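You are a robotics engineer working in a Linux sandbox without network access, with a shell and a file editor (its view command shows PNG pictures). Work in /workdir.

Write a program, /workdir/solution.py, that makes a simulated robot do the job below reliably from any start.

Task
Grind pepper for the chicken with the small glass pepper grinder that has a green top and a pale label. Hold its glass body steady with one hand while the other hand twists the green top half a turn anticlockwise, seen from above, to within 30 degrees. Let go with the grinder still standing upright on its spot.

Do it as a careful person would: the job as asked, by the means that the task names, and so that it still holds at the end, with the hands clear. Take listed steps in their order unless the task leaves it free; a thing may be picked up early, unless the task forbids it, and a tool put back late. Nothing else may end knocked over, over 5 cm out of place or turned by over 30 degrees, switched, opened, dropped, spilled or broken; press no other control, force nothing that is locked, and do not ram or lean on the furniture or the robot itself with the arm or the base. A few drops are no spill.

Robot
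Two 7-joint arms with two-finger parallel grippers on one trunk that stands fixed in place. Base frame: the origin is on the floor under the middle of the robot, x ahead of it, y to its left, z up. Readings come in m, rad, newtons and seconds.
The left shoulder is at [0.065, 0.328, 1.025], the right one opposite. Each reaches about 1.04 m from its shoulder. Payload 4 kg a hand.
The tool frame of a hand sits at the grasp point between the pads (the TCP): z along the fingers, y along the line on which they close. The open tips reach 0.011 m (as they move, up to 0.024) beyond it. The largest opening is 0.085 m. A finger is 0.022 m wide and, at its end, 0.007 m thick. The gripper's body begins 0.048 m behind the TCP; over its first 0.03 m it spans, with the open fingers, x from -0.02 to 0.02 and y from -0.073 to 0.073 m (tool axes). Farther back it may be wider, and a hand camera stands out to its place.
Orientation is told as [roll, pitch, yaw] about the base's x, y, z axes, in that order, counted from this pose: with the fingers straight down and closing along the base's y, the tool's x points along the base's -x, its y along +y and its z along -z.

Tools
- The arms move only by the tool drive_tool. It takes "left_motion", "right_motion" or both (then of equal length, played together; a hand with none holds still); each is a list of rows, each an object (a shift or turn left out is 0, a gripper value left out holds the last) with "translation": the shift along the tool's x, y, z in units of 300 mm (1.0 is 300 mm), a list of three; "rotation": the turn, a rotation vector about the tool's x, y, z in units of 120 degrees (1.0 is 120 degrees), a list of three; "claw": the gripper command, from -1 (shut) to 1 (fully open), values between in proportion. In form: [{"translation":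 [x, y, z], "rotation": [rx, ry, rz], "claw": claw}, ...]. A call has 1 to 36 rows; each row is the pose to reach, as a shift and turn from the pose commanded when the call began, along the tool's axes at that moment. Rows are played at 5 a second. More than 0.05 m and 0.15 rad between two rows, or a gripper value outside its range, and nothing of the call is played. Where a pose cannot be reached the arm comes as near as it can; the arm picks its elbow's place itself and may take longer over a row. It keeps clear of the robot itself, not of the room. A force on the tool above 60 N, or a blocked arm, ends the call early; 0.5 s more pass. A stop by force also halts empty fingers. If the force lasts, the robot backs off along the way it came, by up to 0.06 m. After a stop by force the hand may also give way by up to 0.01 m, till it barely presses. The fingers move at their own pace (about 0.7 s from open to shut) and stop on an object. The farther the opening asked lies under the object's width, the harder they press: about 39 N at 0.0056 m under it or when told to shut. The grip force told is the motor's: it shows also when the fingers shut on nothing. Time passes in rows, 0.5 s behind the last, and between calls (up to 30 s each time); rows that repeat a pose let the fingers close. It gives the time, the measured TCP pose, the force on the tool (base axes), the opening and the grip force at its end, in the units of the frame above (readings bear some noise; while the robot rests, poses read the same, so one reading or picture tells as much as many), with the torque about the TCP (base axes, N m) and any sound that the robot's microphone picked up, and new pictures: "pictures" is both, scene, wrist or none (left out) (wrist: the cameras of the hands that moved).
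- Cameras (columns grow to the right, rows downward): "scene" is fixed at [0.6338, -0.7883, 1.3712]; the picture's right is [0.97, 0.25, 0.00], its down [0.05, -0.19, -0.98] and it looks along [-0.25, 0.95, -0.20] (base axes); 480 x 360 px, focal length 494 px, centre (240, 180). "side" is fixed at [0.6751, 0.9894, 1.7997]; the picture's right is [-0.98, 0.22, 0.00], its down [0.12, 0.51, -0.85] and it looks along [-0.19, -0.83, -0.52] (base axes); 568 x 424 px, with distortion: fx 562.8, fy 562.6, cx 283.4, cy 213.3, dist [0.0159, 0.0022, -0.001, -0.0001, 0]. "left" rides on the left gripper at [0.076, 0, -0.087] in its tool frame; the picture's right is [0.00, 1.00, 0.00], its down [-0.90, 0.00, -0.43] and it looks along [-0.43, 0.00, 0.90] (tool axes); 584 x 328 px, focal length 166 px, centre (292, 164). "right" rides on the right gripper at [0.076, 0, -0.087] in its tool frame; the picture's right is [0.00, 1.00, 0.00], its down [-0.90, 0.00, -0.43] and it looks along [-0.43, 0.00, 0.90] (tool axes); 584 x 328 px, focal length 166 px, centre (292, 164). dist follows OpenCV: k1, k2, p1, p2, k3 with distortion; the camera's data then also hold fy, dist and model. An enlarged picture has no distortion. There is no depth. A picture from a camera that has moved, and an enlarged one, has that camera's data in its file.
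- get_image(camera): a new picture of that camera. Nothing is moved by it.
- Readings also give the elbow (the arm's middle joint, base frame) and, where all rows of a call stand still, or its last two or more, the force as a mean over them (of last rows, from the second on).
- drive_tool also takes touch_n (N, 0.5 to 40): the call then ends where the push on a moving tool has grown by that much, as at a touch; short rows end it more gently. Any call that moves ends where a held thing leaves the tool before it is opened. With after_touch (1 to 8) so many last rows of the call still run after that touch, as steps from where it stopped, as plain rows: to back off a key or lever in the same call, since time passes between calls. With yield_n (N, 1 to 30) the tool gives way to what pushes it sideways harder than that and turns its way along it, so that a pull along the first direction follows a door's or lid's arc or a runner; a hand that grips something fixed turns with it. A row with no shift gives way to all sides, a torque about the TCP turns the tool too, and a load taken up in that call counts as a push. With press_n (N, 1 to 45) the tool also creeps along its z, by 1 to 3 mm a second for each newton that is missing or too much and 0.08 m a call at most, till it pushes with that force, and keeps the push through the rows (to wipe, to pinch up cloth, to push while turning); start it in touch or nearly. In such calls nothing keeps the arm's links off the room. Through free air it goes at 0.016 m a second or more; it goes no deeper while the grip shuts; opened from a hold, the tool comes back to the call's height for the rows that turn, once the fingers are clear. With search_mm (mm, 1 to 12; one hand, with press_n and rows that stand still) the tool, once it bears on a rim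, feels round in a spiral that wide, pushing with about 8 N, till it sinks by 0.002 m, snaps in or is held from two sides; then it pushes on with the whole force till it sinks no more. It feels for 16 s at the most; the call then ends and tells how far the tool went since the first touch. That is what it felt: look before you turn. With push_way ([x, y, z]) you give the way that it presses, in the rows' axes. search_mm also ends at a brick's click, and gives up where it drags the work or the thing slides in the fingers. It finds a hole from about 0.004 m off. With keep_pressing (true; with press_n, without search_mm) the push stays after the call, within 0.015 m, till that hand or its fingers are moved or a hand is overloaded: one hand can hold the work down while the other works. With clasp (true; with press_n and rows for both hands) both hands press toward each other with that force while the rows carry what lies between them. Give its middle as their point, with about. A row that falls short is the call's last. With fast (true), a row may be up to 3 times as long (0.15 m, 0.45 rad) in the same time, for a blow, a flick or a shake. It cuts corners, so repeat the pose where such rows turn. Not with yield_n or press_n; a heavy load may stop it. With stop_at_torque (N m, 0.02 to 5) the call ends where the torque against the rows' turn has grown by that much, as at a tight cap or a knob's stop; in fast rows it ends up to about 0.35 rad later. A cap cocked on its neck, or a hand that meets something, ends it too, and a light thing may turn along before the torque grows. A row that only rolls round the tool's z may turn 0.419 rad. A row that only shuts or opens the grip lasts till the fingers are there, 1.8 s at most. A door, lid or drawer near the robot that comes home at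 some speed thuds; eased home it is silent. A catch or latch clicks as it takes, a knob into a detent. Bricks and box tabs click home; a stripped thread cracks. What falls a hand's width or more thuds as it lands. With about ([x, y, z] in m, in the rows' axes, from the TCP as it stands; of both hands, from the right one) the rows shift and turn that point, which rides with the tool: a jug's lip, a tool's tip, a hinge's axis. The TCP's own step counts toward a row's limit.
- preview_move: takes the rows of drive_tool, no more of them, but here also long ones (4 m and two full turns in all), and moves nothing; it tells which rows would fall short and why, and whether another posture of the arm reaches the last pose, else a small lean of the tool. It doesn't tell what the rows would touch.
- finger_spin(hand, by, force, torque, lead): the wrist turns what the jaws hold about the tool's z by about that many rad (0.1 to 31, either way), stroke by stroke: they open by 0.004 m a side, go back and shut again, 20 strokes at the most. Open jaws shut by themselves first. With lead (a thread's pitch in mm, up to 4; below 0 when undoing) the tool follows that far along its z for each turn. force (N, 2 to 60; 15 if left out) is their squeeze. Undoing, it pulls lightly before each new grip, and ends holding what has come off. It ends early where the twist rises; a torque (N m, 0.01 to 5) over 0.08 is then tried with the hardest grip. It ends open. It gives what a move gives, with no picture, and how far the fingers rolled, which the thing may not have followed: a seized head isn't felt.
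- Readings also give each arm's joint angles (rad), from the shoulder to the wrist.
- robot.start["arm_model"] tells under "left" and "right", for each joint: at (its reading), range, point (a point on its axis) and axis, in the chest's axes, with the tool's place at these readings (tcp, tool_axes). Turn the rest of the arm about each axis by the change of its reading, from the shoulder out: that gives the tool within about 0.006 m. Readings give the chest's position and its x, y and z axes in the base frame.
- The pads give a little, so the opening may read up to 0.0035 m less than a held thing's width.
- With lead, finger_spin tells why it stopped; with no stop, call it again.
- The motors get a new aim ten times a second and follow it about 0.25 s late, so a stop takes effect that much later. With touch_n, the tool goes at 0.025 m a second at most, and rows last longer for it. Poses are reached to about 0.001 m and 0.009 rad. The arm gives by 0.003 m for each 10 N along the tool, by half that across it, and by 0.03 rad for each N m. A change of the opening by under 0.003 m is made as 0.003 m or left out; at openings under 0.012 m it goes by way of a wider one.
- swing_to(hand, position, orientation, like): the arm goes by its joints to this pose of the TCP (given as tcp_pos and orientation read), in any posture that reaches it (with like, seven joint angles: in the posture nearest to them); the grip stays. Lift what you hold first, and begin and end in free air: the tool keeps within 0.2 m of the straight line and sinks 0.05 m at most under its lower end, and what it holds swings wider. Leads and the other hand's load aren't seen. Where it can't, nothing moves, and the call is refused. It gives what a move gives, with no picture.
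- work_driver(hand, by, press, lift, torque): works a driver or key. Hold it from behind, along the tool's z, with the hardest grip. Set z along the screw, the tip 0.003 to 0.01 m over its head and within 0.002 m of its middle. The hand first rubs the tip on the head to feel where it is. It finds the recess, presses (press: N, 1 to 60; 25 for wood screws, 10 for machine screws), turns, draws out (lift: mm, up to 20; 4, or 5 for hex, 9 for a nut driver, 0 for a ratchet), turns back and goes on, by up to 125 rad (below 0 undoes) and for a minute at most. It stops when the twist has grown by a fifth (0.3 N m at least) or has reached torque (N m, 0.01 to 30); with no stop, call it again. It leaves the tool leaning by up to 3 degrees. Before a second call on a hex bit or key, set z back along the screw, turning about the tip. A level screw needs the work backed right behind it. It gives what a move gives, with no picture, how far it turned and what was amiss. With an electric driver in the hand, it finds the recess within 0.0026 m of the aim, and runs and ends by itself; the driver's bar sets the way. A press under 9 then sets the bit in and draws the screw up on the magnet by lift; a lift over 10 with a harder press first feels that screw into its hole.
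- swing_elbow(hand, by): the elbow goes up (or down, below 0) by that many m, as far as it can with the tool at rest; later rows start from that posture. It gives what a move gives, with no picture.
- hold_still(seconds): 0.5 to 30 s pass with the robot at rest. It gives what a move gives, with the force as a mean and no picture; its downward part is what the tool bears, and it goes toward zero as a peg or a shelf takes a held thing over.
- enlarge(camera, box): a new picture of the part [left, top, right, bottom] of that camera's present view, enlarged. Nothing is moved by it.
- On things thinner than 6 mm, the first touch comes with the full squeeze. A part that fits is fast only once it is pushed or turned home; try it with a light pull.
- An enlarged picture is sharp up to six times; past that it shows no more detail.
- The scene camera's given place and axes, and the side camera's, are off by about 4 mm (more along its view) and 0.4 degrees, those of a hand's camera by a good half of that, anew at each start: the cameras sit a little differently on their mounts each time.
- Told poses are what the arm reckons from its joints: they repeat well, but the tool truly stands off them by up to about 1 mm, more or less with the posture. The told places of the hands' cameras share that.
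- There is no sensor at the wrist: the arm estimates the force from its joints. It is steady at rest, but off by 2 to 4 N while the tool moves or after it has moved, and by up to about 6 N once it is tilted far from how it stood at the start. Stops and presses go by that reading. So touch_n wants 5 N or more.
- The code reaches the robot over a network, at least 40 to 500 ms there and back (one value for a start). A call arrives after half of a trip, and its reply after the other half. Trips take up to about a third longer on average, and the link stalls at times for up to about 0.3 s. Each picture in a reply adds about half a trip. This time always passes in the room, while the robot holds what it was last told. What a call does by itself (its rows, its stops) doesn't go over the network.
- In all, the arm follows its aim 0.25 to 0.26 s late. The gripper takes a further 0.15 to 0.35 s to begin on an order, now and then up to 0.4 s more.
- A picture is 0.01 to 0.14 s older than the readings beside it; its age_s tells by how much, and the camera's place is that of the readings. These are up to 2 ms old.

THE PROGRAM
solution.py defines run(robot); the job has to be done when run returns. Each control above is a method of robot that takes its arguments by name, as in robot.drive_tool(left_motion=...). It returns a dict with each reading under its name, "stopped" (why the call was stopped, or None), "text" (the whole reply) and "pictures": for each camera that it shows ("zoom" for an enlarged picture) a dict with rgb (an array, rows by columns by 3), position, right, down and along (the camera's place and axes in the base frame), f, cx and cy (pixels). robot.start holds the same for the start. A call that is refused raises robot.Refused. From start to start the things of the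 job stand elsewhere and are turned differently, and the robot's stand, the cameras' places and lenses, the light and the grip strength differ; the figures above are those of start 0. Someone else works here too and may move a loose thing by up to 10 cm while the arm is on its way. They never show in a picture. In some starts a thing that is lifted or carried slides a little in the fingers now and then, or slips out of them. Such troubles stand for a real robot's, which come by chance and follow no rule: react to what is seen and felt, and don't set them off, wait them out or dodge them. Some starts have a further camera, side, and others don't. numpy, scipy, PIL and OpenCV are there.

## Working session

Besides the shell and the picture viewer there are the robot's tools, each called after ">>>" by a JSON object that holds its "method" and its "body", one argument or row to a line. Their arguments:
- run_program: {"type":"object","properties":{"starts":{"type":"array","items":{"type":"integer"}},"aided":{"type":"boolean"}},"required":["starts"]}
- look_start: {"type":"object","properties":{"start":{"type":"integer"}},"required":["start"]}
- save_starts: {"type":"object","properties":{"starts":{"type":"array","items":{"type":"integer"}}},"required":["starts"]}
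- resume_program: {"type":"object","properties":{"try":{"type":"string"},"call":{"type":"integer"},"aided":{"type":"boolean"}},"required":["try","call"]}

Start 0 reads:
clock: 0.0
left_tcp_pos: [0.3733, 0.3354, 1.1289]
left_orientation: [0.002, 0.002, 0.002]
left_wrist_force: [0.0, 0.0, 0.0]
left_torque: [0.0, 0.0, 0.0]
left_grip_width: 0.0853
left_gripper_force: 0.1
left_joint angles: [1.976, -0.66, 1.107, 1.62, 0.599, 1.812, 2.33]
left_elbow: [0.1679, 0.5599, 1.3609]
right_tcp_pos: [0.3737, -0.3347, 1.1292]
right_orientation: [0.002, 0.0, 0.002]
right_wrist_force: [0.0, 0.0, 0.0]
right_torque: [0.0, 0.0, 0.0]
right_grip_width: 0.0853
right_gripper_force: 0.1
right_joint angles: [1.826, -0.489, 1.22, 1.621, 0.459, 1.688, 2.552]
right_elbow: [0.1179, -0.5138, 1.399]
chest position: [0.0001, 0.0001, 1.025]
chest axes: [[1.0, 0.0, 0.0], [0.0, 1.0, 0.0], [0.0, 0.0, 1.0]]
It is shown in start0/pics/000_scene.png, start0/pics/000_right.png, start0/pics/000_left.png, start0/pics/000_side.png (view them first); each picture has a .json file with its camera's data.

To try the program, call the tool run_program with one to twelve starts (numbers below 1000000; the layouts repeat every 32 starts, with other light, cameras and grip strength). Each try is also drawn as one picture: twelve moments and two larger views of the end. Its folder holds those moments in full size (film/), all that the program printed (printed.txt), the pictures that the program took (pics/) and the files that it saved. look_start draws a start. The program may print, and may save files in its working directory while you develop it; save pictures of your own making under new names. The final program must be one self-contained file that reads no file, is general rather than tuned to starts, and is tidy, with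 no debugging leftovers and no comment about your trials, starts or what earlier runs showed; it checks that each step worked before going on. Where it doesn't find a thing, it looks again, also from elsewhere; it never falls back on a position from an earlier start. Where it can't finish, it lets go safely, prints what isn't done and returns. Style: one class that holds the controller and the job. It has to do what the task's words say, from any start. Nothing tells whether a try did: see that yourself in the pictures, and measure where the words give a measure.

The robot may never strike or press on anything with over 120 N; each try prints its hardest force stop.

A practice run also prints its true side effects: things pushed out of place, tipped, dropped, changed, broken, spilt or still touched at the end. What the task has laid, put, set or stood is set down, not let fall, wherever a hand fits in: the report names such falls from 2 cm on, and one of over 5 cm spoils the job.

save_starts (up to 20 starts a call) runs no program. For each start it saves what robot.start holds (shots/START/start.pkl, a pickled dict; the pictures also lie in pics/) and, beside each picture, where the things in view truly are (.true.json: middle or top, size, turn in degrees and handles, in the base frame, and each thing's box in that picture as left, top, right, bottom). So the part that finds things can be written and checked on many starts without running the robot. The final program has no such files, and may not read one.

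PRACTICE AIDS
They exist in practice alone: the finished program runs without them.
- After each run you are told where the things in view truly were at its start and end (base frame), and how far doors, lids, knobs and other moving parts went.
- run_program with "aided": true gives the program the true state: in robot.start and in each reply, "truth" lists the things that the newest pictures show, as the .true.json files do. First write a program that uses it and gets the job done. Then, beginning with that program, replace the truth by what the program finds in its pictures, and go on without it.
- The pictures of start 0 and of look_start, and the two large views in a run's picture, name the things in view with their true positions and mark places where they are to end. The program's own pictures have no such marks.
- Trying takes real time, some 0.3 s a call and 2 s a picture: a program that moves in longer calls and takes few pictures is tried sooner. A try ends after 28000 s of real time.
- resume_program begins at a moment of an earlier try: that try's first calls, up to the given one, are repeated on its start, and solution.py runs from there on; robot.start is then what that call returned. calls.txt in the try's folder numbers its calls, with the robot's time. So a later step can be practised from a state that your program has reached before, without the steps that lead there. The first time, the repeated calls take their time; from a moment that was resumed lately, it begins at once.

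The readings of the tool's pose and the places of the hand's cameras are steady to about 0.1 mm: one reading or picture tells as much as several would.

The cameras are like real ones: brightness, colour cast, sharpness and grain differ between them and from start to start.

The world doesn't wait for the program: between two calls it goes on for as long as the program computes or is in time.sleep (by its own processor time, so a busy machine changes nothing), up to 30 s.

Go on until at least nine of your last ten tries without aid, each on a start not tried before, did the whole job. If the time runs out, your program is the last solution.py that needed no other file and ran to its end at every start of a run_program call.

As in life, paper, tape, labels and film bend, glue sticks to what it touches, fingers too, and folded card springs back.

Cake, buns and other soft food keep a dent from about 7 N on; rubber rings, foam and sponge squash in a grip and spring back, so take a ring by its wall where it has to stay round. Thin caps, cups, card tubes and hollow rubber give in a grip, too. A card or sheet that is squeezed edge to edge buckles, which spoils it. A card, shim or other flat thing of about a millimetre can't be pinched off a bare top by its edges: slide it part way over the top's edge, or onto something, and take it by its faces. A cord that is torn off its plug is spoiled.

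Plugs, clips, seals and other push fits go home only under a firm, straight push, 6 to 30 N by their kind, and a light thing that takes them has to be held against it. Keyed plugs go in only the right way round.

```bash
cd /workdir; ls -laR . | head -50; cat start0/pics/*.json; nproc; python3 -c "import cv2, scipy, numpy; print(cv2.__version__, scipy.__version__, numpy.__version__)"
```

```text
.:
total 16
drwxr-xr-x  4 agent agent 4096 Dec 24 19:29 .
drwxr-xr-x 22 root  root  4096 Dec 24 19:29 ..
drwxr-xr-x  2 agent agent 4096 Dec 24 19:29 pics
drwxr-xr-x  3 agent agent 4096 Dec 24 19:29 start0

./pics:
total 8
drwxr-xr-x 2 agent agent 4096 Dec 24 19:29 .
drwxr-xr-x 4 agent agent 4096 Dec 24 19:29 ..

./start0:
total 12
drwxr-xr-x 3 agent agent 4096 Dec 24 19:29 .
drwxr-xr-x 4 agent agent 4096 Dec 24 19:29 ..
drwxr-xr-x 2 agent agent 4096 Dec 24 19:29 pics

./start0/pics:
total 1156
drwxr-xr-x 2 agent agent   4096 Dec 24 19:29 .
drwxr-xr-x 3 agent agent   4096 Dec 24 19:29 ..
-rw-r--r-- 1 agent agent    193 Jan  1  1970 000_left.json
-rw-r--r-- 1 agent agent 294133 Jan  1  1970 000_left.png
-rw-r--r-- 1 agent agent    196 Jan  1  1970 000_right.json
-rw-r--r-- 1 agent agent 278256 Jan  1  1970 000_right.png
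-rw-r--r-- 1 agent agent    197 Jan  1  1970 000_scene.json
-rw-r--r-- 1 agent agent 285598 Jan  1  1970 000_scene.png
-rw-r--r-- 1 agent agent    276 Jan  1  1970 000_side.json
-rw-r--r-- 1 agent agent 298957 Jan  1  1970 000_side.png
{"position": [0.2972, 0.3352, 1.2159], "right": [-0.0018, 1.0, 0.0023], "down": [0.9033, 0.0006, 0.429], "along": [0.429, 0.0029, -0.9033], "f": 165.6, "cx": 292.0, "cy": 164.0, "age_s": 0.029}{"position": [0.2971, -0.3351, 1.2161], "right": [-0.0017, 1.0, 0.0022], "down": [0.9027, 0.0005, 0.4303], "along": [0.4303, 0.0028, -0.9027], "f": 165.6, "cx": 292.0, "cy": 164.0, "age_s": 0.017}{"position": [0.6338, -0.7883, 1.3712], "right": [0.9677, 0.2521, 0.0], "down": [0.0504, -0.1934, -0.9798], "along": [-0.247, 0.9482, -0.1999], "f": 493.6, "cx": 240.0, "cy": 180.0, "age_s": 0.045}{"position": [0.6751, 0.9894, 1.7997], "right": [-0.9755, 0.2201, 0.0], "down": [0.1154, 0.5116, -0.8514], "along": [-0.1874, -0.8305, -0.5245], "f": 562.8, "cx": 283.4, "cy": 213.3, "fy": 562.6, "dist": [0.0159, 0.0022, -0.001, -0.0001, 0], "model": "radial", "age_s": 0.023}2
4.12.0 1.16.1 2.3.5
```

View /workdir/start0/pics/000_scene.png

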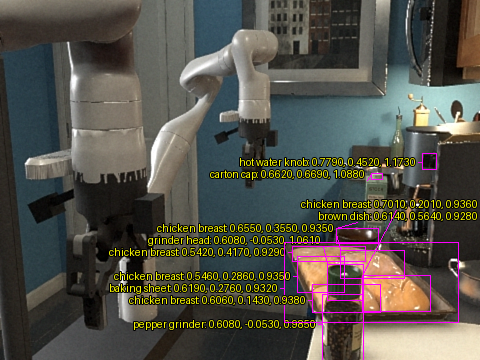

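View /workdir/start0/pics/000_right.png

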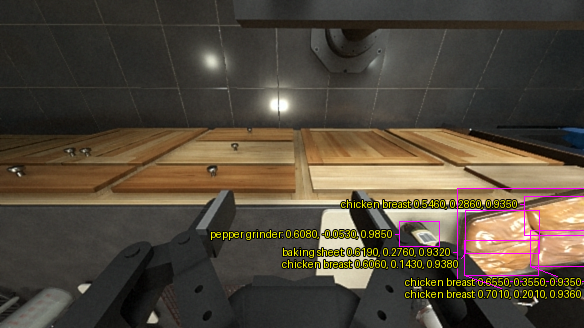

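View /workdir/start0/pics/000_left.png

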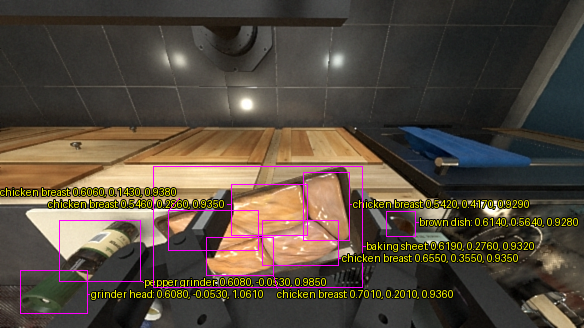

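View /workdir/start0/pics/000_side.png

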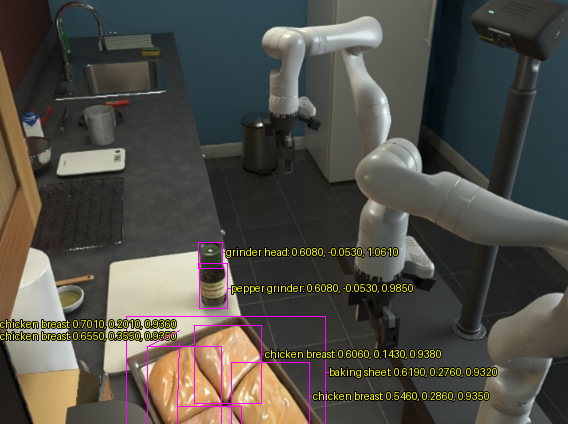

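>>> {"method": "save_starts", "body": {
  "starts": [0,1,2,3,4,5,6,7,8,9,10,11,12,13,14,15,16,17,18,19]
}}

```text
shots/0: start.pkl, pics/000_scene.true.json, pics/000_right.true.json, pics/000_left.true.json, pics/000_side.true.json
shots/1: start.pkl, pics/000_scene.true.json, pics/000_right.true.json, pics/000_left.true.json, pics/000_side.true.json
shots/2: start.pkl, pics/000_scene.true.json, pics/000_right.true.json, pics/000_left.true.json, pics/000_side.true.json
shots/3: start.pkl, pics/000_scene.true.json, pics/000_right.true.json, pics/000_left.true.json, pics/000_side.true.json
shots/4: start.pkl, pics/000_scene.true.json, pics/000_right.true.json, pics/000_left.true.json, pics/000_side.true.json
shots/5: start.pkl, pics/000_scene.true.json, pics/000_right.true.json, pics/000_left.true.json, pics/000_side.true.json
shots/6: start.pkl, pics/000_scene.true.json, pics/000_right.true.json, pics/000_left.true.json, pics/000_side.true.json
shots/7: start.pkl, pics/000_scene.true.json, pics/000_right.true.json, pics/000_left.true.json, pics/000_side.true.json
shots/8: start.pkl, pics/000_scene.true.json, pics/000_right.true.json, pics/000_left.true.json, pics/000_side.true.json
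shots/9: start.pkl, pics/000_scene.true.json, pics/000_right.true.json, pics/000_left.true.json, pics/000_side.true.json
shots/10: start.pkl, pics/000_scene.true.json, pics/000_right.true.json, pics/000_left.true.json, pics/000_side.true.json
shots/11: start.pkl, pics/000_scene.true.json, pics/000_right.true.json, pics/000_left.true.json, pics/000_side.true.json
shots/12: start.pkl, pics/000_scene.true.json, pics/000_right.true.json, pics/000_left.true.json, pics/000_side.true.json
shots/13: start.pkl, pics/000_scene.true.json, pics/000_right.true.json, pics/000_left.true.json, pics/000_side.true.json
shots/14: start.pkl, pics/000_scene.true.json, pics/000_right.true.json, pics/000_left.true.json, pics/000_side.true.json
shots/15: start.pkl, pics/000_scene.true.json, pics/000_right.true.json, pics/000_left.true.json, pics/000_side.true.json
shots/16: start.pkl, pics/000_scene.true.json, pics/000_right.true.json, pics/000_left.true.json, pics/000_side.true.json
shots/17: start.pkl, pics/000_scene.true.json, pics/000_right.true.json, pics/000_left.true.json, pics/000_side.true.json
shots/18: start.pkl, pics/000_scene.true.json, pics/000_right.true.json, pics/000_left.true.json, pics/000_side.true.json
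shots/19: start.pkl, pics/000_scene.true.json, pics/000_right.true.json, pics/000_left.true.json, pics/000_side.true.json
```

```bash
cd /workdir; ls shots/0 shots/0/pics; cat shots/0/pics/000_side.true.json; python3 -c "
import pickle,json,numpy as np
s=pickle.load(open('shots/0/start.pkl','rb'))
for k,v in s.items():
    if k=='pictures':
        for c,p in v.items(): print(c,{a:(b if a!='rgb' else b.shape) for a,b in p.items()})
    else: print(k,repr(v))
"
```

```text
shots/0:
pics
start.pkl

shots/0/pics:
000_left.json
000_left.png
000_left.true.json
000_right.json
000_right.png
000_right.true.json
000_scene.json
000_scene.png
000_scene.true.json
000_side.json
000_side.png
000_side.true.json
{"time_s": 0.0, "things": [{"name": "pepper grinder", "centre": [0.608, -0.053, 0.985], "size": [0.061, 0.061, 0.122], "yaw": 173.0, "tilt": 0, "foot_top_z": [0.924, 1.046], "box": [199, 263, 227, 308]}, {"name": "grinder head", "centre": [0.608, -0.053, 1.061], "handles": [[0.608, -0.053, 1.06]], "moves": "turns", "axis": [0.0, 0.0, 1.0], "pivot": [0.608, -0.053, 0.923], "now": -0.0, "shut_open": [0.0, 360.0], "box": [198, 242, 222, 268]}, {"name": "chicken breast", "centre": [0.546, 0.286, 0.935], "corners": [[0.607, 0.246, 0.933], [0.567, 0.371, 0.929], [0.483, 0.347, 0.926], [0.534, 0.179, 0.929]], "top_z": 0.954, "box": [231, 362, 309, 427]}, {"name": "chicken breast", "centre": [0.542, 0.417, 0.929], "corners": [[0.633, 0.451, 0.932], [0.634, 0.475, 0.924], [0.458, 0.42, 0.928], [0.483, 0.36, 0.927]], "top_z": 0.942}, {"name": "baking sheet", "centre": [0.619, 0.276, 0.932], "size": [0.42, 0.265, 0.025], "yaw": -72.0, "tilt": 2, "foot_top_z": [0.914, 0.951], "box": [126, 316, 325, 427]}, {"name": "chicken breast", "centre": [0.655, 0.355, 0.935], "corners": [[0.724, 0.3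, 0.934], [0.673, 0.443, 0.928], [0.586, 0.392, 0.929], [0.619, 0.273, 0.932]], "top_z": 0.954, "box": [177, 406, 241, 427]}, {"name": "chicken breast", "centre": [0.606, 0.143, 0.938], "corners": [[0.666, 0.102, 0.936], [0.628, 0.246, 0.932], [0.543, 0.172, 0.934], [0.571, 0.066, 0.941]], "top_z": 0.956, "box": [194, 325, 261, 403]}, {"name": "brown dish", "centre": [0.614, 0.564, 0.928], "size": [0.114, 0.114, 0.028], "yaw": -90.0, "tilt": 0, "foot_top_z": [0.914, 0.942]}, {"name": "chicken breast", "centre": [0.701, 0.201, 0.936], "corners": [[0.762, 0.159, 0.934], [0.73, 0.286, 0.934], [0.632, 0.256, 0.935], [0.681, 0.099, 0.931]], "top_z": 0.953, "box": [147, 346, 221, 427]}, {"name": "hot water knob", "centre": [0.779, 0.452, 1.173], "handles": [[0.769, 0.452, 1.173]], "moves": "turns", "axis": [1.0, 0.0, 0.0], "pivot": [0.79, 0.452, 1.173], "now": 0.0, "shut_open": [0.0, 90.0]}, {"name": "carton cap", "centre": [0.662, 0.669, 1.088], "size": [0.031, 0.031, 0.013], "yaw": -90.0, "tilt": 0, "foot_top_z": [1.081, 1.094]}]}stopped None
text 'clock: 0.0\nleft_tcp_pos: [0.3733, 0.3354, 1.1289]\nleft_orientation: [0.002, 0.002, 0.002]\nleft_wrist_force: [0.0, 0.0, 0.0]\nleft_torque: [0.0, 0.0, 0.0]\nleft_grip_width: 0.0853\nleft_gripper_force: 0.1\nleft_joint angles: [1.976, -0.66, 1.107, 1.62, 0.599, 1.812, 2.33]\nleft_elbow: [0.1679, 0.5599, 1.3609]\nright_tcp_pos: [0.3737, -0.3347, 1.1292]\nright_orientation: [0.002, 0.0, 0.002]\nright_wrist_force: [0.0, 0.0, 0.0]\nright_torque: [0.0, 0.0, 0.0]\nright_grip_width: 0.0853\nright_gripper_force: 0.1\nright_joint angles: [1.826, -0.489, 1.22, 1.621, 0.459, 1.688, 2.552]\nright_elbow: [0.1179, -0.5138, 1.399]\nchest position: [0.0001, 0.0001, 1.025]\nchest axes: [[1.0, 0.0, 0.0], [0.0, 1.0, 0.0], [0.0, 0.0, 1.0]]'
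clock 0.0
left_tcp_pos [0.3733, 0.3354, 1.1289]
left_orientation [0.002, 0.002, 0.002]
left_wrist_force [0.0, 0.0, 0.0]
left_torque [0.0, 0.0, 0.0]
left_grip_width 0.0853
left_gripper_force 0.1
left_joint angles [1.976, -0.66, 1.107, 1.62, 0.599, 1.812, 2.33]
left_elbow [0.1679, 0.5599, 1.3609]
right_tcp_pos [0.3737, -0.3347, 1.1292]
right_orientation [0.002, 0.0, 0.002]
right_wrist_force [0.0, 0.0, 0.0]
right_torque [0.0, 0.0, 0.0]
right_grip_width 0.0853
right_gripper_force 0.1
right_joint angles [1.826, -0.489, 1.22, 1.621, 0.459, 1.688, 2.552]
right_elbow [0.1179, -0.5138, 1.399]
chest position [0.0001, 0.0001, 1.025]
chest axes [[1.0, 0.0, 0.0], [0.0, 1.0, 0.0], [0.0, 0.0, 1.0]]
scene {'position': array([ 0.6338, -0.7883,  1.3712]), 'right': array([0.9677, 0.2521, 0.    ]), 'down': array([ 0.0504, -0.1934, -0.9798]), 'along': array([-0.247 ,  0.9482, -0.1999]), 'f': 493.6, 'cx': 240.0, 'cy': 180.0, 'age_s': 0.045, 'rgb': (360, 480, 3)}
right {'position': array([ 0.2971, -0.3351,  1.2161]), 'right': array([-0.0017,  1.    ,  0.0022]), 'down': array([9.027e-01, 5.000e-04, 4.303e-01]), 'along': array([ 0.4303,  0.0028, -0.9027]), 'f': 165.6, 'cx': 292.0, 'cy': 164.0, 'age_s': 0.017, 'rgb': (328, 584, 3)}
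left {'position': array([0.2972, 0.3352, 1.2159]), 'right': array([-0.0018,  1.    ,  0.0023]), 'down': array([9.033e-01, 6.000e-04, 4.290e-01]), 'along': array([ 0.429 ,  0.0029, -0.9033]), 'f': 165.6, 'cx': 292.0, 'cy': 164.0, 'age_s': 0.029, 'rgb': (328, 584, 3)}
side {'position': array([0.6751, 0.9894, 1.7997]), 'right': array([-0.9755,  0.2201,  0.    ]), 'down': array([ 0.1154,  0.5116, -0.8514]), 'along': array([-0.1874, -0.8305, -0.5245]), 'f': 562.8, 'cx': 283.4, 'cy': 213.3, 'fy': 562.6, 'dist': array([ 0.0159,  0.0022, -0.001 , -0.0001,  0.    ]), 'model': 'radial', 'age_s': 0.023, 'rgb': (424, 568, 3)}
arm_model {'left': {'at': [1.97536, -0.66026, 1.10567, 1.61967, 0.59935, 1.81113, 2.32932], 'range': [[-3.05433, 3.05433], [-2.19911, 2.19911], [-3.05433, 3.05433], [0.03491, 2.53073], [-3.05433, 3.05433], [-2.04204, 2.04204], [-3.05433, 3.05433]], 'point': [[0.06, 0.33, -0.1284], [0.0649, 0.3279, 0.0], [0.1216, 0.444, 0.1662], [0.168, 0.5596, 0.3358], [0.3031, 0.4098, 0.3885], [0.374, 0.3351, 0.4136], [0.3736, 0.3352, 0.2461]], 'axis': [[0.0, 0.0, -1.0], [0.9193, -0.3936, 0.0], [0.2414, 0.5638, 0.7898], [0.6901, 0.4725, -0.5482], [0.6697, -0.7041, 0.2362], [0.7246, 0.6891, -0.0001], [-0.0014, 0.0013, -1.0]], 'slides': [False, False, False, False, False, False, False], 'tcp': [0.3734, 0.3354, 0.1041], 'tool_axes': [[-1.0, -0.0017, 0.0014], [-0.0017, 1.0, 0.0013], [-0.0014, 0.0013, -1.0]]}, 'right': {'at': [1.82596, -0.48939, 1.21946, 1.62106, 0.45972, 1.68738, 2.55237], 'range': [[-3.05433, 3.05433], [-2.19911, 2.19911], [-3.05433, 3.05433], [0.03491, 2.53073], [-3.05433, 3.05433], [-2.04204, 2.04204], [-3.05433, 3.05433]], 'point': [[0.06, -0.33, -0.1284], [0.0652, -0.3286, 0.0], [0.0963, -0.4227, 0.1857], [0.1178, -0.5139, 0.3742], [0.2863, -0.394, 0.4014], [0.3736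, -0.3353, 0.4138], [0.3735, -0.3349, 0.2464]], 'axis': [[0.0, 0.0, 1.0], [-0.9676, -0.2524, 0.0], [-0.1187, 0.4549, -0.8826], [-0.5422, 0.715, 0.4414], [-0.8248, -0.5531, -0.1172], [-0.557, 0.8305, 0.0008], [-0.0003, -0.0011, 1.0]], 'slides': [False, False, False, False, False, False, False], 'tcp': [0.3736, -0.3348, 0.1043], 'tool_axes': [[-1.0, -0.0016, -0.0003], [-0.0016, 1.0, 0.0011], [0.0003, 0.0011, -1.0]]}}
```

```bash
cd /workdir; python3 -c "
import pickle,json,numpy as np,glob
for i in range(20):
    s=pickle.load(open(f'shots/{i}/start.pkl','rb'))
    T={}
    for f in glob.glob(f'shots/{i}/pics/*.true.json'):
        d=json.load(open(f))
        for t in (d if isinstance(d,list) else d.get('things',[])): T.setdefault(t['name'],[]).append((f.split('_')[1].split('.')[0],t))
    print(i,list(s['pictures']),s['left_tcp_pos'],s['right_tcp_pos'],s['chest position'], s['pictures']['scene']['position'])
    for n in T:
        if 'grind' in n or 'sheet' in n: print('   ',n,[c for c,_ in T[n]],{k:v for k,v in T[n][0][1].items() if k not in('name','box')})
    print('   ',list(T))
"
```

```text
0 ['scene', 'right', 'left', 'side'] [0.3733, 0.3354, 1.1289] [0.3737, -0.3347, 1.1292] [0.0001, 0.0001, 1.025] [ 0.6338 -0.7883  1.3712]
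    pepper grinder ['side', 'scene', 'right', 'left'] {'centre': [0.608, -0.053, 0.985], 'size': [0.061, 0.061, 0.122], 'yaw': 173.0, 'tilt': 0, 'foot_top_z': [0.924, 1.046]}
    grinder head ['side', 'scene', 'right', 'left'] {'centre': [0.608, -0.053, 1.061], 'handles': [[0.608, -0.053, 1.06]], 'moves': 'turns', 'axis': [0.0, 0.0, 1.0], 'pivot': [0.608, -0.053, 0.923], 'now': -0.0, 'shut_open': [0.0, 360.0]}
    baking sheet ['side', 'scene', 'right', 'left'] {'centre': [0.619, 0.276, 0.932], 'size': [0.42, 0.265, 0.025], 'yaw': -72.0, 'tilt': 2, 'foot_top_z': [0.914, 0.951]}
    ['pepper grinder', 'grinder head', 'chicken breast', 'baking sheet', 'brown dish', 'hot water knob', 'carton cap']
1 ['scene', 'right', 'left', 'side'] [0.3738, 0.3356, 1.13] [0.3735, -0.3356, 1.1291] [0.0001, -0.0002, 1.0248] [ 0.6749 -0.7316  1.4356]
    pepper grinder ['side', 'scene', 'right', 'left'] {'centre': [0.545, -0.138, 0.985], 'size': [0.061, 0.061, 0.122], 'yaw': -73.0, 'tilt': 0, 'foot_top_z': [0.924, 1.046]}
    grinder head ['side', 'scene', 'right', 'left'] {'centre': [0.545, -0.138, 1.061], 'handles': [[0.545, -0.138, 1.06]], 'moves': 'turns', 'axis': [0.0, 0.0, 1.0], 'pivot': [0.545, -0.138, 0.923], 'now': -0.0, 'shut_open': [0.0, 360.0]}
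    baking sheet ['side', 'scene', 'right', 'left'] {'centre': [0.569, 0.226, 0.932], 'size': [0.42, 0.265, 0.025], 'yaw': -72.0, 'tilt': 2, 'foot_top_z': [0.914, 0.951]}
    ['pepper grinder', 'grinder head', 'chicken breast', 'baking sheet', 'brown dish', 'hot water knob', 'carton cap', 'steel milk jug', 'stock carton', 'cutting board', 'drip grid', 'drip tray']
2 ['scene', 'right', 'left', 'side'] [0.374, 0.3348, 1.1295] [0.3736, -0.3358, 1.1291] [0.0, 0.0, 1.0247] [ 0.6861 -1.1548  1.3923]
    pepper grinder ['side', 'scene', 'right', 'left'] {'centre': [0.654, -0.135, 0.985], 'size': [0.061, 0.061, 0.122], 'yaw': 116.0, 'tilt': 0, 'foot_top_z': [0.924, 1.046]}
    grinder head ['side', 'scene', 'right', 'left'] {'centre': [0.654, -0.135, 1.061], 'handles': [[0.654, -0.135, 1.06]], 'moves': 'turns', 'axis': [0.0, 0.0, 1.0], 'pivot': [0.654, -0.135, 0.923], 'now': -0.0, 'shut_open': [0.0, 360.0]}
    baking sheet ['side', 'scene', 'right', 'left'] {'centre': [0.619, 0.276, 0.932], 'size': [0.42, 0.265, 0.025], 'yaw': -72.0, 'tilt': 2, 'foot_top_z': [0.914, 0.951]}
    ['pepper grinder', 'grinder head', 'chicken breast', 'baking sheet', 'brown dish', 'hot water knob', 'carton cap']
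3 ['scene', 'right', 'left', 'side'] [0.3737, 0.3353, 1.1294] [0.3739, -0.3352, 1.1292] [0.0001, 0.0, 1.0247] [0.6461 0.8282 1.3926]
    pepper grinder ['side', 'scene', 'right', 'left'] {'centre': [0.749, -0.171, 0.985], 'size': [0.061, 0.061, 0.122], 'yaw': 114.0, 'tilt': 0, 'foot_top_z': [0.924, 1.046]}
    grinder head ['side', 'scene', 'right', 'left'] {'centre': [0.749, -0.171, 1.061], 'handles': [[0.749, -0.171, 1.06]], 'moves': 'turns', 'axis': [0.0, 0.0, 1.0], 'pivot': [0.749, -0.171, 0.923], 'now': -0.0, 'shut_open': [0.0, 360.0]}
    baking sheet ['side', 'scene', 'right', 'left'] {'centre': [0.669, 0.276, 0.932], 'size': [0.42, 0.265, 0.025], 'yaw': -72.0, 'tilt': 2, 'foot_top_z': [0.914, 0.951]}
    ['pepper grinder', 'grinder head', 'chicken breast', 'baking sheet', 'brown dish']
4 ['scene', 'right', 'left', 'side'] [0.3738, 0.3353, 1.1293] [0.3733, -0.3353, 1.129] [0.0001, -0.0001, 1.0247] [ 0.6414 -0.8039  1.4319]
    pepper grinder ['side', 'scene', 'right', 'left'] {'centre': [0.706, -0.063, 0.985], 'size': [0.061, 0.061, 0.122], 'yaw': -94.0, 'tilt': 0, 'foot_top_z': [0.924, 1.046]}
    grinder head ['side', 'scene', 'right', 'left'] {'centre': [0.706, -0.063, 1.061], 'handles': [[0.706, -0.063, 1.06]], 'moves': 'turns', 'axis': [0.0, 0.0, 1.0], 'pivot': [0.706, -0.063, 0.923], 'now': -0.0, 'shut_open': [0.0, 360.0]}
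    baking sheet ['side', 'scene', 'right', 'left'] {'centre': [0.619, 0.276, 0.932], 'size': [0.42, 0.265, 0.025], 'yaw': -72.0, 'tilt': 2, 'foot_top_z': [0.914, 0.951]}
    ['pepper grinder', 'grinder head', 'chicken breast', 'baking sheet', 'brown dish', 'hot water knob', 'carton cap']
5 ['scene', 'right', 'left', 'side'] [0.3743, 0.3354, 1.1296] [0.3733, -0.3356, 1.1294] [0.0002, 0.0001, 1.0245] [ 1.0621 -0.4126  1.5021]
    pepper grinder ['side', 'scene', 'right', 'left'] {'centre': [0.546, 0.011, 0.985], 'size': [0.061, 0.061, 0.122], 'yaw': -45.0, 'tilt': 0, 'foot_top_z': [0.924, 1.046]}
    grinder head ['side', 'scene', 'right', 'left'] {'centre': [0.546, 0.011, 1.061], 'handles': [[0.546, 0.011, 1.06]], 'moves': 'turns', 'axis': [0.0, 0.0, 1.0], 'pivot': [0.546, 0.011, 0.923], 'now': -0.0, 'shut_open': [0.0, 360.0]}
    baking sheet ['side', 'scene', 'right', 'left'] {'centre': [0.569, 0.326, 0.932], 'size': [0.42, 0.265, 0.025], 'yaw': -72.0, 'tilt': 2, 'foot_top_z': [0.914, 0.951]}
    ['pepper grinder', 'grinder head', 'chicken breast', 'baking sheet', 'hot water knob', 'brown dish', 'steel milk jug']
6 ['scene', 'right', 'left', 'side'] [0.3733, 0.3352, 1.129] [0.3741, -0.3351, 1.1293] [0.0001, 0.0001, 1.0249] [ 0.2426 -0.762   1.4161]
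    pepper grinder ['side', 'scene', 'right', 'left'] {'centre': [0.868, -0.11, 0.985], 'size': [0.061, 0.061, 0.122], 'yaw': -17.0, 'tilt': 0, 'foot_top_z': [0.924, 1.046]}
    grinder head ['side', 'scene', 'right', 'left'] {'centre': [0.868, -0.11, 1.061], 'handles': [[0.868, -0.11, 1.06]], 'moves': 'turns', 'axis': [0.0, 0.0, 1.0], 'pivot': [0.868, -0.11, 0.923], 'now': -0.0, 'shut_open': [0.0, 360.0]}
    baking sheet ['side', 'scene', 'right', 'left'] {'centre': [0.669, 0.276, 0.932], 'size': [0.42, 0.265, 0.025], 'yaw': -72.0, 'tilt': 2, 'foot_top_z': [0.914, 0.951]}
    ['pepper grinder', 'grinder head', 'chicken breast', 'baking sheet', 'brown dish']
7 ['scene', 'right', 'left', 'side'] [0.3735, 0.3352, 1.1294] [0.3741, -0.3351, 1.1293] [0.0, -0.0002, 1.0248] [0.5751 0.7885 1.5423]
    pepper grinder ['side', 'scene', 'right', 'left'] {'centre': [0.77, -0.234, 0.985], 'size': [0.061, 0.061, 0.122], 'yaw': 25.0, 'tilt': 0, 'foot_top_z': [0.924, 1.046]}
    grinder head ['side', 'scene', 'right', 'left'] {'centre': [0.77, -0.234, 1.061], 'handles': [[0.77, -0.234, 1.06]], 'moves': 'turns', 'axis': [0.0, 0.0, 1.0], 'pivot': [0.77, -0.234, 0.923], 'now': -0.0, 'shut_open': [0.0, 360.0]}
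    baking sheet ['side', 'scene', 'right', 'left'] {'centre': [0.569, 0.276, 0.932], 'size': [0.42, 0.265, 0.025], 'yaw': -72.0, 'tilt': 2, 'foot_top_z': [0.914, 0.951]}
    ['pepper grinder', 'grinder head', 'chicken breast', 'baking sheet', 'brown dish', 'hot water knob', 'carton cap', 'steel milk jug', 'stock carton', 'cutting board', 'drip grid']
8 ['scene', 'right', 'left', 'side'] [0.3738, 0.3354, 1.1296] [0.3739, -0.3353, 1.1294] [-0.0, 0.0001, 1.0248] [ 1.0077 -1.0543  1.5658]
    pepper grinder ['side', 'scene', 'right', 'left'] {'centre': [0.738, -0.101, 0.985], 'size': [0.061, 0.061, 0.122], 'yaw': 91.0, 'tilt': 0, 'foot_top_z': [0.924, 1.046]}
    grinder head ['side', 'scene', 'right', 'left'] {'centre': [0.738, -0.101, 1.061], 'handles': [[0.738, -0.101, 1.06]], 'moves': 'turns', 'axis': [0.0, 0.0, 1.0], 'pivot': [0.738, -0.101, 0.923], 'now': -0.0, 'shut_open': [0.0, 360.0]}
    baking sheet ['side', 'scene', 'right', 'left'] {'centre': [0.669, 0.276, 0.932], 'size': [0.42, 0.265, 0.025], 'yaw': -72.0, 'tilt': 2, 'foot_top_z': [0.914, 0.951]}
    ['pepper grinder', 'grinder head', 'chicken breast', 'baking sheet', 'brown dish']
9 ['scene', 'right', 'left', 'side'] [0.374, 0.3356, 1.1293] [0.3735, -0.3357, 1.1294] [-0.0, 0.0001, 1.0248] [ 0.75   -0.8369  1.4124]
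    pepper grinder ['side', 'scene', 'right', 'left'] {'centre': [0.832, -0.094, 0.985], 'size': [0.061, 0.061, 0.122], 'yaw': 0.0, 'tilt': 0, 'foot_top_z': [0.924, 1.046]}
    grinder head ['side', 'scene', 'right', 'left'] {'centre': [0.832, -0.094, 1.061], 'handles': [[0.832, -0.094, 1.06]], 'moves': 'turns', 'axis': [0.0, 0.0, 1.0], 'pivot': [0.832, -0.094, 0.923], 'now': -0.0, 'shut_open': [0.0, 360.0]}
    baking sheet ['side', 'scene', 'right', 'left'] {'centre': [0.619, 0.276, 0.932], 'size': [0.42, 0.265, 0.025], 'yaw': -72.0, 'tilt': 2, 'foot_top_z': [0.914, 0.951]}
    ['pepper grinder', 'grinder head', 'chicken breast', 'baking sheet', 'brown dish', 'hot water knob', 'carton cap']
10 ['scene', 'right', 'left', 'side'] [0.3735, 0.3355, 1.1293] [0.3739, -0.3353, 1.1295] [0.0002, -0.0001, 1.0247] [ 0.7474 -0.7473  1.4992]
    pepper grinder ['side', 'scene', 'right', 'left'] {'centre': [0.659, -0.133, 0.985], 'size': [0.061, 0.061, 0.122], 'yaw': -160.0, 'tilt': 0, 'foot_top_z': [0.924, 1.046]}
    grinder head ['side', 'scene', 'right', 'left'] {'centre': [0.659, -0.133, 1.061], 'handles': [[0.659, -0.133, 1.06]], 'moves': 'turns', 'axis': [0.0, 0.0, 1.0], 'pivot': [0.659, -0.133, 0.923], 'now': -0.0, 'shut_open': [0.0, 360.0]}
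    baking sheet ['side', 'scene', 'right', 'left'] {'centre': [0.569, 0.276, 0.932], 'size': [0.42, 0.265, 0.025], 'yaw': -72.0, 'tilt': 2, 'foot_top_z': [0.914, 0.951]}
    ['pepper grinder', 'grinder head', 'chicken breast', 'baking sheet', 'brown dish', 'hot water knob', 'carton cap', 'steel milk jug', 'stock carton', 'cutting board', 'drip grid']
11 ['scene', 'right', 'left', 'side'] [0.3745, 0.3349, 1.1294] [0.3743, -0.3353, 1.1292] [0.0002, 0.0001, 1.0247] [ 0.2867 -0.7722  1.353 ]
    pepper grinder ['side', 'scene', 'right', 'left'] {'centre': [0.583, -0.191, 0.985], 'size': [0.061, 0.061, 0.122], 'yaw': 179.0, 'tilt': 0, 'foot_top_z': [0.924, 1.046]}
    grinder head ['side', 'scene', 'right', 'left'] {'centre': [0.583, -0.191, 1.061], 'handles': [[0.583, -0.191, 1.06]], 'moves': 'turns', 'axis': [0.0, 0.0, 1.0], 'pivot': [0.583, -0.191, 0.923], 'now': -0.0, 'shut_open': [0.0, 360.0]}
    baking sheet ['side', 'scene', 'right', 'left'] {'centre': [0.619, 0.276, 0.932], 'size': [0.42, 0.265, 0.025], 'yaw': -72.0, 'tilt': 2, 'foot_top_z': [0.914, 0.951]}
    ['pepper grinder', 'grinder head', 'chicken breast', 'baking sheet', 'brown dish', 'hot water knob']
12 ['scene', 'right', 'left', 'side'] [0.3736, 0.3358, 1.1294] [0.3738, -0.3352, 1.1293] [0.0001, 0.0001, 1.0248] [ 0.5312 -0.8036  1.4181]
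    pepper grinder ['side', 'scene', 'right', 'left'] {'centre': [0.661, -0.087, 0.985], 'size': [0.061, 0.061, 0.122], 'yaw': 40.0, 'tilt': 0, 'foot_top_z': [0.924, 1.046]}
    grinder head ['side', 'scene', 'right', 'left'] {'centre': [0.661, -0.087, 1.061], 'handles': [[0.661, -0.087, 1.06]], 'moves': 'turns', 'axis': [0.0, 0.0, 1.0], 'pivot': [0.661, -0.087, 0.923], 'now': -0.0, 'shut_open': [0.0, 360.0]}
    baking sheet ['side', 'scene', 'right', 'left'] {'centre': [0.669, 0.276, 0.932], 'size': [0.42, 0.265, 0.025], 'yaw': -72.0, 'tilt': 2, 'foot_top_z': [0.914, 0.951]}
    ['pepper grinder', 'grinder head', 'chicken breast', 'baking sheet', 'brown dish']
13 ['scene', 'right', 'left', 'side'] [0.3737, 0.3351, 1.1293] [0.3737, -0.3356, 1.1291] [-0.0002, -0.0001, 1.0248] [0.6628 0.791  1.3868]
    pepper grinder ['side', 'scene', 'right', 'left'] {'centre': [0.629, -0.049, 0.985], 'size': [0.061, 0.061, 0.122], 'yaw': -71.0, 'tilt': 0, 'foot_top_z': [0.924, 1.046]}
    grinder head ['side', 'scene', 'right', 'left'] {'centre': [0.629, -0.049, 1.061], 'handles': [[0.629, -0.049, 1.06]], 'moves': 'turns', 'axis': [0.0, 0.0, 1.0], 'pivot': [0.629, -0.049, 0.923], 'now': -0.0, 'shut_open': [0.0, 360.0]}
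    baking sheet ['side', 'scene', 'right', 'left'] {'centre': [0.619, 0.276, 0.932], 'size': [0.42, 0.265, 0.025], 'yaw': -72.0, 'tilt': 2, 'foot_top_z': [0.914, 0.951]}
    ['pepper grinder', 'grinder head', 'chicken breast', 'baking sheet', 'brown dish', 'hot water knob', 'carton cap']
14 ['scene', 'right', 'left', 'side'] [0.3734, 0.3356, 1.1292] [0.3738, -0.3356, 1.1293] [0.0, -0.0, 1.0249] [ 0.6824 -0.7586  1.4637]
    pepper grinder ['side', 'scene', 'right', 'left'] {'centre': [0.608, -0.23, 0.985], 'size': [0.061, 0.061, 0.122], 'yaw': 108.0, 'tilt': 0, 'foot_top_z': [0.924, 1.046]}
    grinder head ['side', 'scene', 'right', 'left'] {'centre': [0.608, -0.23, 1.061], 'handles': [[0.608, -0.23, 1.06]], 'moves': 'turns', 'axis': [0.0, 0.0, 1.0], 'pivot': [0.608, -0.23, 0.923], 'now': -0.0, 'shut_open': [0.0, 360.0]}
    baking sheet ['side', 'scene', 'right', 'left'] {'centre': [0.569, 0.276, 0.932], 'size': [0.42, 0.265, 0.025], 'yaw': -72.0, 'tilt': 2, 'foot_top_z': [0.914, 0.951]}
    ['pepper grinder', 'grinder head', 'chicken breast', 'baking sheet', 'brown dish', 'hot water knob', 'carton cap', 'steel milk jug', 'stock carton', 'cutting board', 'drip grid']
15 ['scene', 'right', 'left', 'side'] [0.3731, 0.3348, 1.1294] [0.3741, -0.3353, 1.1296] [-0.0, -0.0, 1.0248] [ 0.7989 -0.7912  1.5006]
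    pepper grinder ['side', 'scene', 'right', 'left'] {'centre': [0.808, -0.057, 0.985], 'size': [0.061, 0.061, 0.122], 'yaw': -95.0, 'tilt': 0, 'foot_top_z': [0.924, 1.046]}
    grinder head ['side', 'scene', 'right', 'left'] {'centre': [0.808, -0.057, 1.061], 'handles': [[0.808, -0.057, 1.06]], 'moves': 'turns', 'axis': [0.0, 0.0, 1.0], 'pivot': [0.808, -0.057, 0.923], 'now': -0.0, 'shut_open': [0.0, 360.0]}
    baking sheet ['side', 'scene', 'right', 'left'] {'centre': [0.619, 0.276, 0.932], 'size': [0.42, 0.265, 0.025], 'yaw': -72.0, 'tilt': 2, 'foot_top_z': [0.914, 0.951]}
    ['pepper grinder', 'grinder head', 'chicken breast', 'baking sheet', 'brown dish', 'hot water knob', 'carton cap']
16 ['scene', 'right', 'left', 'side'] [0.3741, 0.3353, 1.1299] [0.3737, -0.3354, 1.1292] [0.0, -0.0002, 1.0249] [ 0.7806 -1.1205  1.5273]
    pepper grinder ['side', 'scene', 'right', 'left'] {'centre': [0.694, -0.038, 0.985], 'size': [0.061, 0.061, 0.122], 'yaw': -162.0, 'tilt': 0, 'foot_top_z': [0.924, 1.046]}
    grinder head ['side', 'scene', 'right', 'left'] {'centre': [0.694, -0.038, 1.061], 'handles': [[0.694, -0.038, 1.06]], 'moves': 'turns', 'axis': [0.0, 0.0, 1.0], 'pivot': [0.694, -0.038, 0.923], 'now': -0.0, 'shut_open': [0.0, 360.0]}
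    baking sheet ['side', 'scene', 'right', 'left'] {'centre': [0.669, 0.276, 0.932], 'size': [0.42, 0.265, 0.025], 'yaw': -72.0, 'tilt': 2, 'foot_top_z': [0.914, 0.951]}
    ['pepper grinder', 'grinder head', 'chicken breast', 'baking sheet', 'brown dish']
17 ['scene', 'right', 'left', 'side'] [0.3738, 0.3353, 1.1293] [0.3738, -0.3354, 1.129] [0.0, -0.0001, 1.0248] [ 0.2557 -0.7667  1.3881]
    pepper grinder ['side', 'scene', 'right', 'left'] {'centre': [0.779, -0.237, 0.985], 'size': [0.061, 0.061, 0.122], 'yaw': 179.0, 'tilt': 0, 'foot_top_z': [0.924, 1.046]}
    grinder head ['side', 'scene', 'right', 'left'] {'centre': [0.779, -0.237, 1.061], 'handles': [[0.779, -0.237, 1.06]], 'moves': 'turns', 'axis': [0.0, 0.0, 1.0], 'pivot': [0.779, -0.237, 0.923], 'now': -0.0, 'shut_open': [0.0, 360.0]}
    baking sheet ['side', 'scene', 'right', 'left'] {'centre': [0.619, 0.276, 0.932], 'size': [0.42, 0.265, 0.025], 'yaw': -72.0, 'tilt': 2, 'foot_top_z': [0.914, 0.951]}
    ['pepper grinder', 'grinder head', 'chicken breast', 'baking sheet', 'brown dish', 'hot water knob']
18 ['scene', 'right', 'left', 'side'] [0.3736, 0.3356, 1.1297] [0.374, -0.3353, 1.1294] [-0.0001, 0.0001, 1.0248] [ 1.1507 -0.5947  1.518 ]
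    pepper grinder ['side', 'scene', 'right', 'left'] {'centre': [0.803, -0.066, 0.985], 'size': [0.061, 0.061, 0.122], 'yaw': 171.0, 'tilt': 0, 'foot_top_z': [0.924, 1.046]}
    grinder head ['side', 'scene', 'right', 'left'] {'centre': [0.803, -0.066, 1.061], 'handles': [[0.803, -0.066, 1.06]], 'moves': 'turns', 'axis': [0.0, 0.0, 1.0], 'pivot': [0.803, -0.066, 0.923], 'now': -0.0, 'shut_open': [0.0, 360.0]}
    baking sheet ['side', 'scene', 'right', 'left'] {'centre': [0.669, 0.326, 0.932], 'size': [0.42, 0.265, 0.025], 'yaw': -72.0, 'tilt': 2, 'foot_top_z': [0.914, 0.951]}
    ['pepper grinder', 'grinder head', 'chicken breast', 'baking sheet']
19 ['scene', 'right', 'left', 'side'] [0.3736, 0.3356, 1.1296] [0.3745, -0.3346, 1.1295] [0.0001, 0.0, 1.0248] [ 0.8599 -0.7918  1.5298]
    pepper grinder ['side', 'scene', 'right', 'left'] {'centre': [0.863, -0.088, 0.985], 'size': [0.061, 0.061, 0.122], 'yaw': -21.0, 'tilt': 0, 'foot_top_z': [0.924, 1.046]}
    grinder head ['side', 'scene', 'right', 'left'] {'centre': [0.863, -0.088, 1.061], 'handles': [[0.863, -0.088, 1.06]], 'moves': 'turns', 'axis': [0.0, 0.0, 1.0], 'pivot': [0.863, -0.088, 0.923], 'now': -0.0, 'shut_open': [0.0, 360.0]}
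    baking sheet ['side', 'scene', 'right', 'left'] {'centre': [0.669, 0.326, 0.932], 'size': [0.42, 0.265, 0.025], 'yaw': -72.0, 'tilt': 2, 'foot_top_z': [0.914, 0.951]}
    ['pepper grinder', 'grinder head', 'chicken breast', 'baking sheet']
```

```bash
cd /workdir; mkdir -p dev; cat > dev/mont.py <<'E'
import pickle,numpy as np,cv2,sys
def mont(ims,cols,path,scale=1):
    h=max(i.shape[0] for i in ims);w=max(i.shape[1] for i in ims)
    rows=(len(ims)+cols-1)//cols
    M=np.zeros((rows*h,cols*w,3),np.uint8)
    for k,i in enumerate(ims):
        M[k//cols*h:k//cols*h+i.shape[0],k%cols*w:k%cols*w+i.shape[1]]=i
    if scale!=1: M=cv2.resize(M,None,fx=scale,fy=scale,interpolation=cv2.INTER_AREA if scale<1 else cv2.INTER_CUBIC)
    cv2.imwrite(path,M[:,:,::-1])
if __name__=='__main__':
    S=[pickle.load(open(f'shots/{i}/start.pkl','rb')) for i in range(20)]
    for c in ['scene','side','right','left']:
        ims=[]
        for i,s in enumerate(S):
            im=s['pictures'][c]['rgb'].copy(); cv2.putText(im,str(i),(5,20),0,0.7,(255,255,0),2); ims.append(im)
        mont(ims,4,f'dev/m_{c}.png',0.85 if c!='scene' else 1)
E
python3 dev/mont.py
```

```text
(no output)
```

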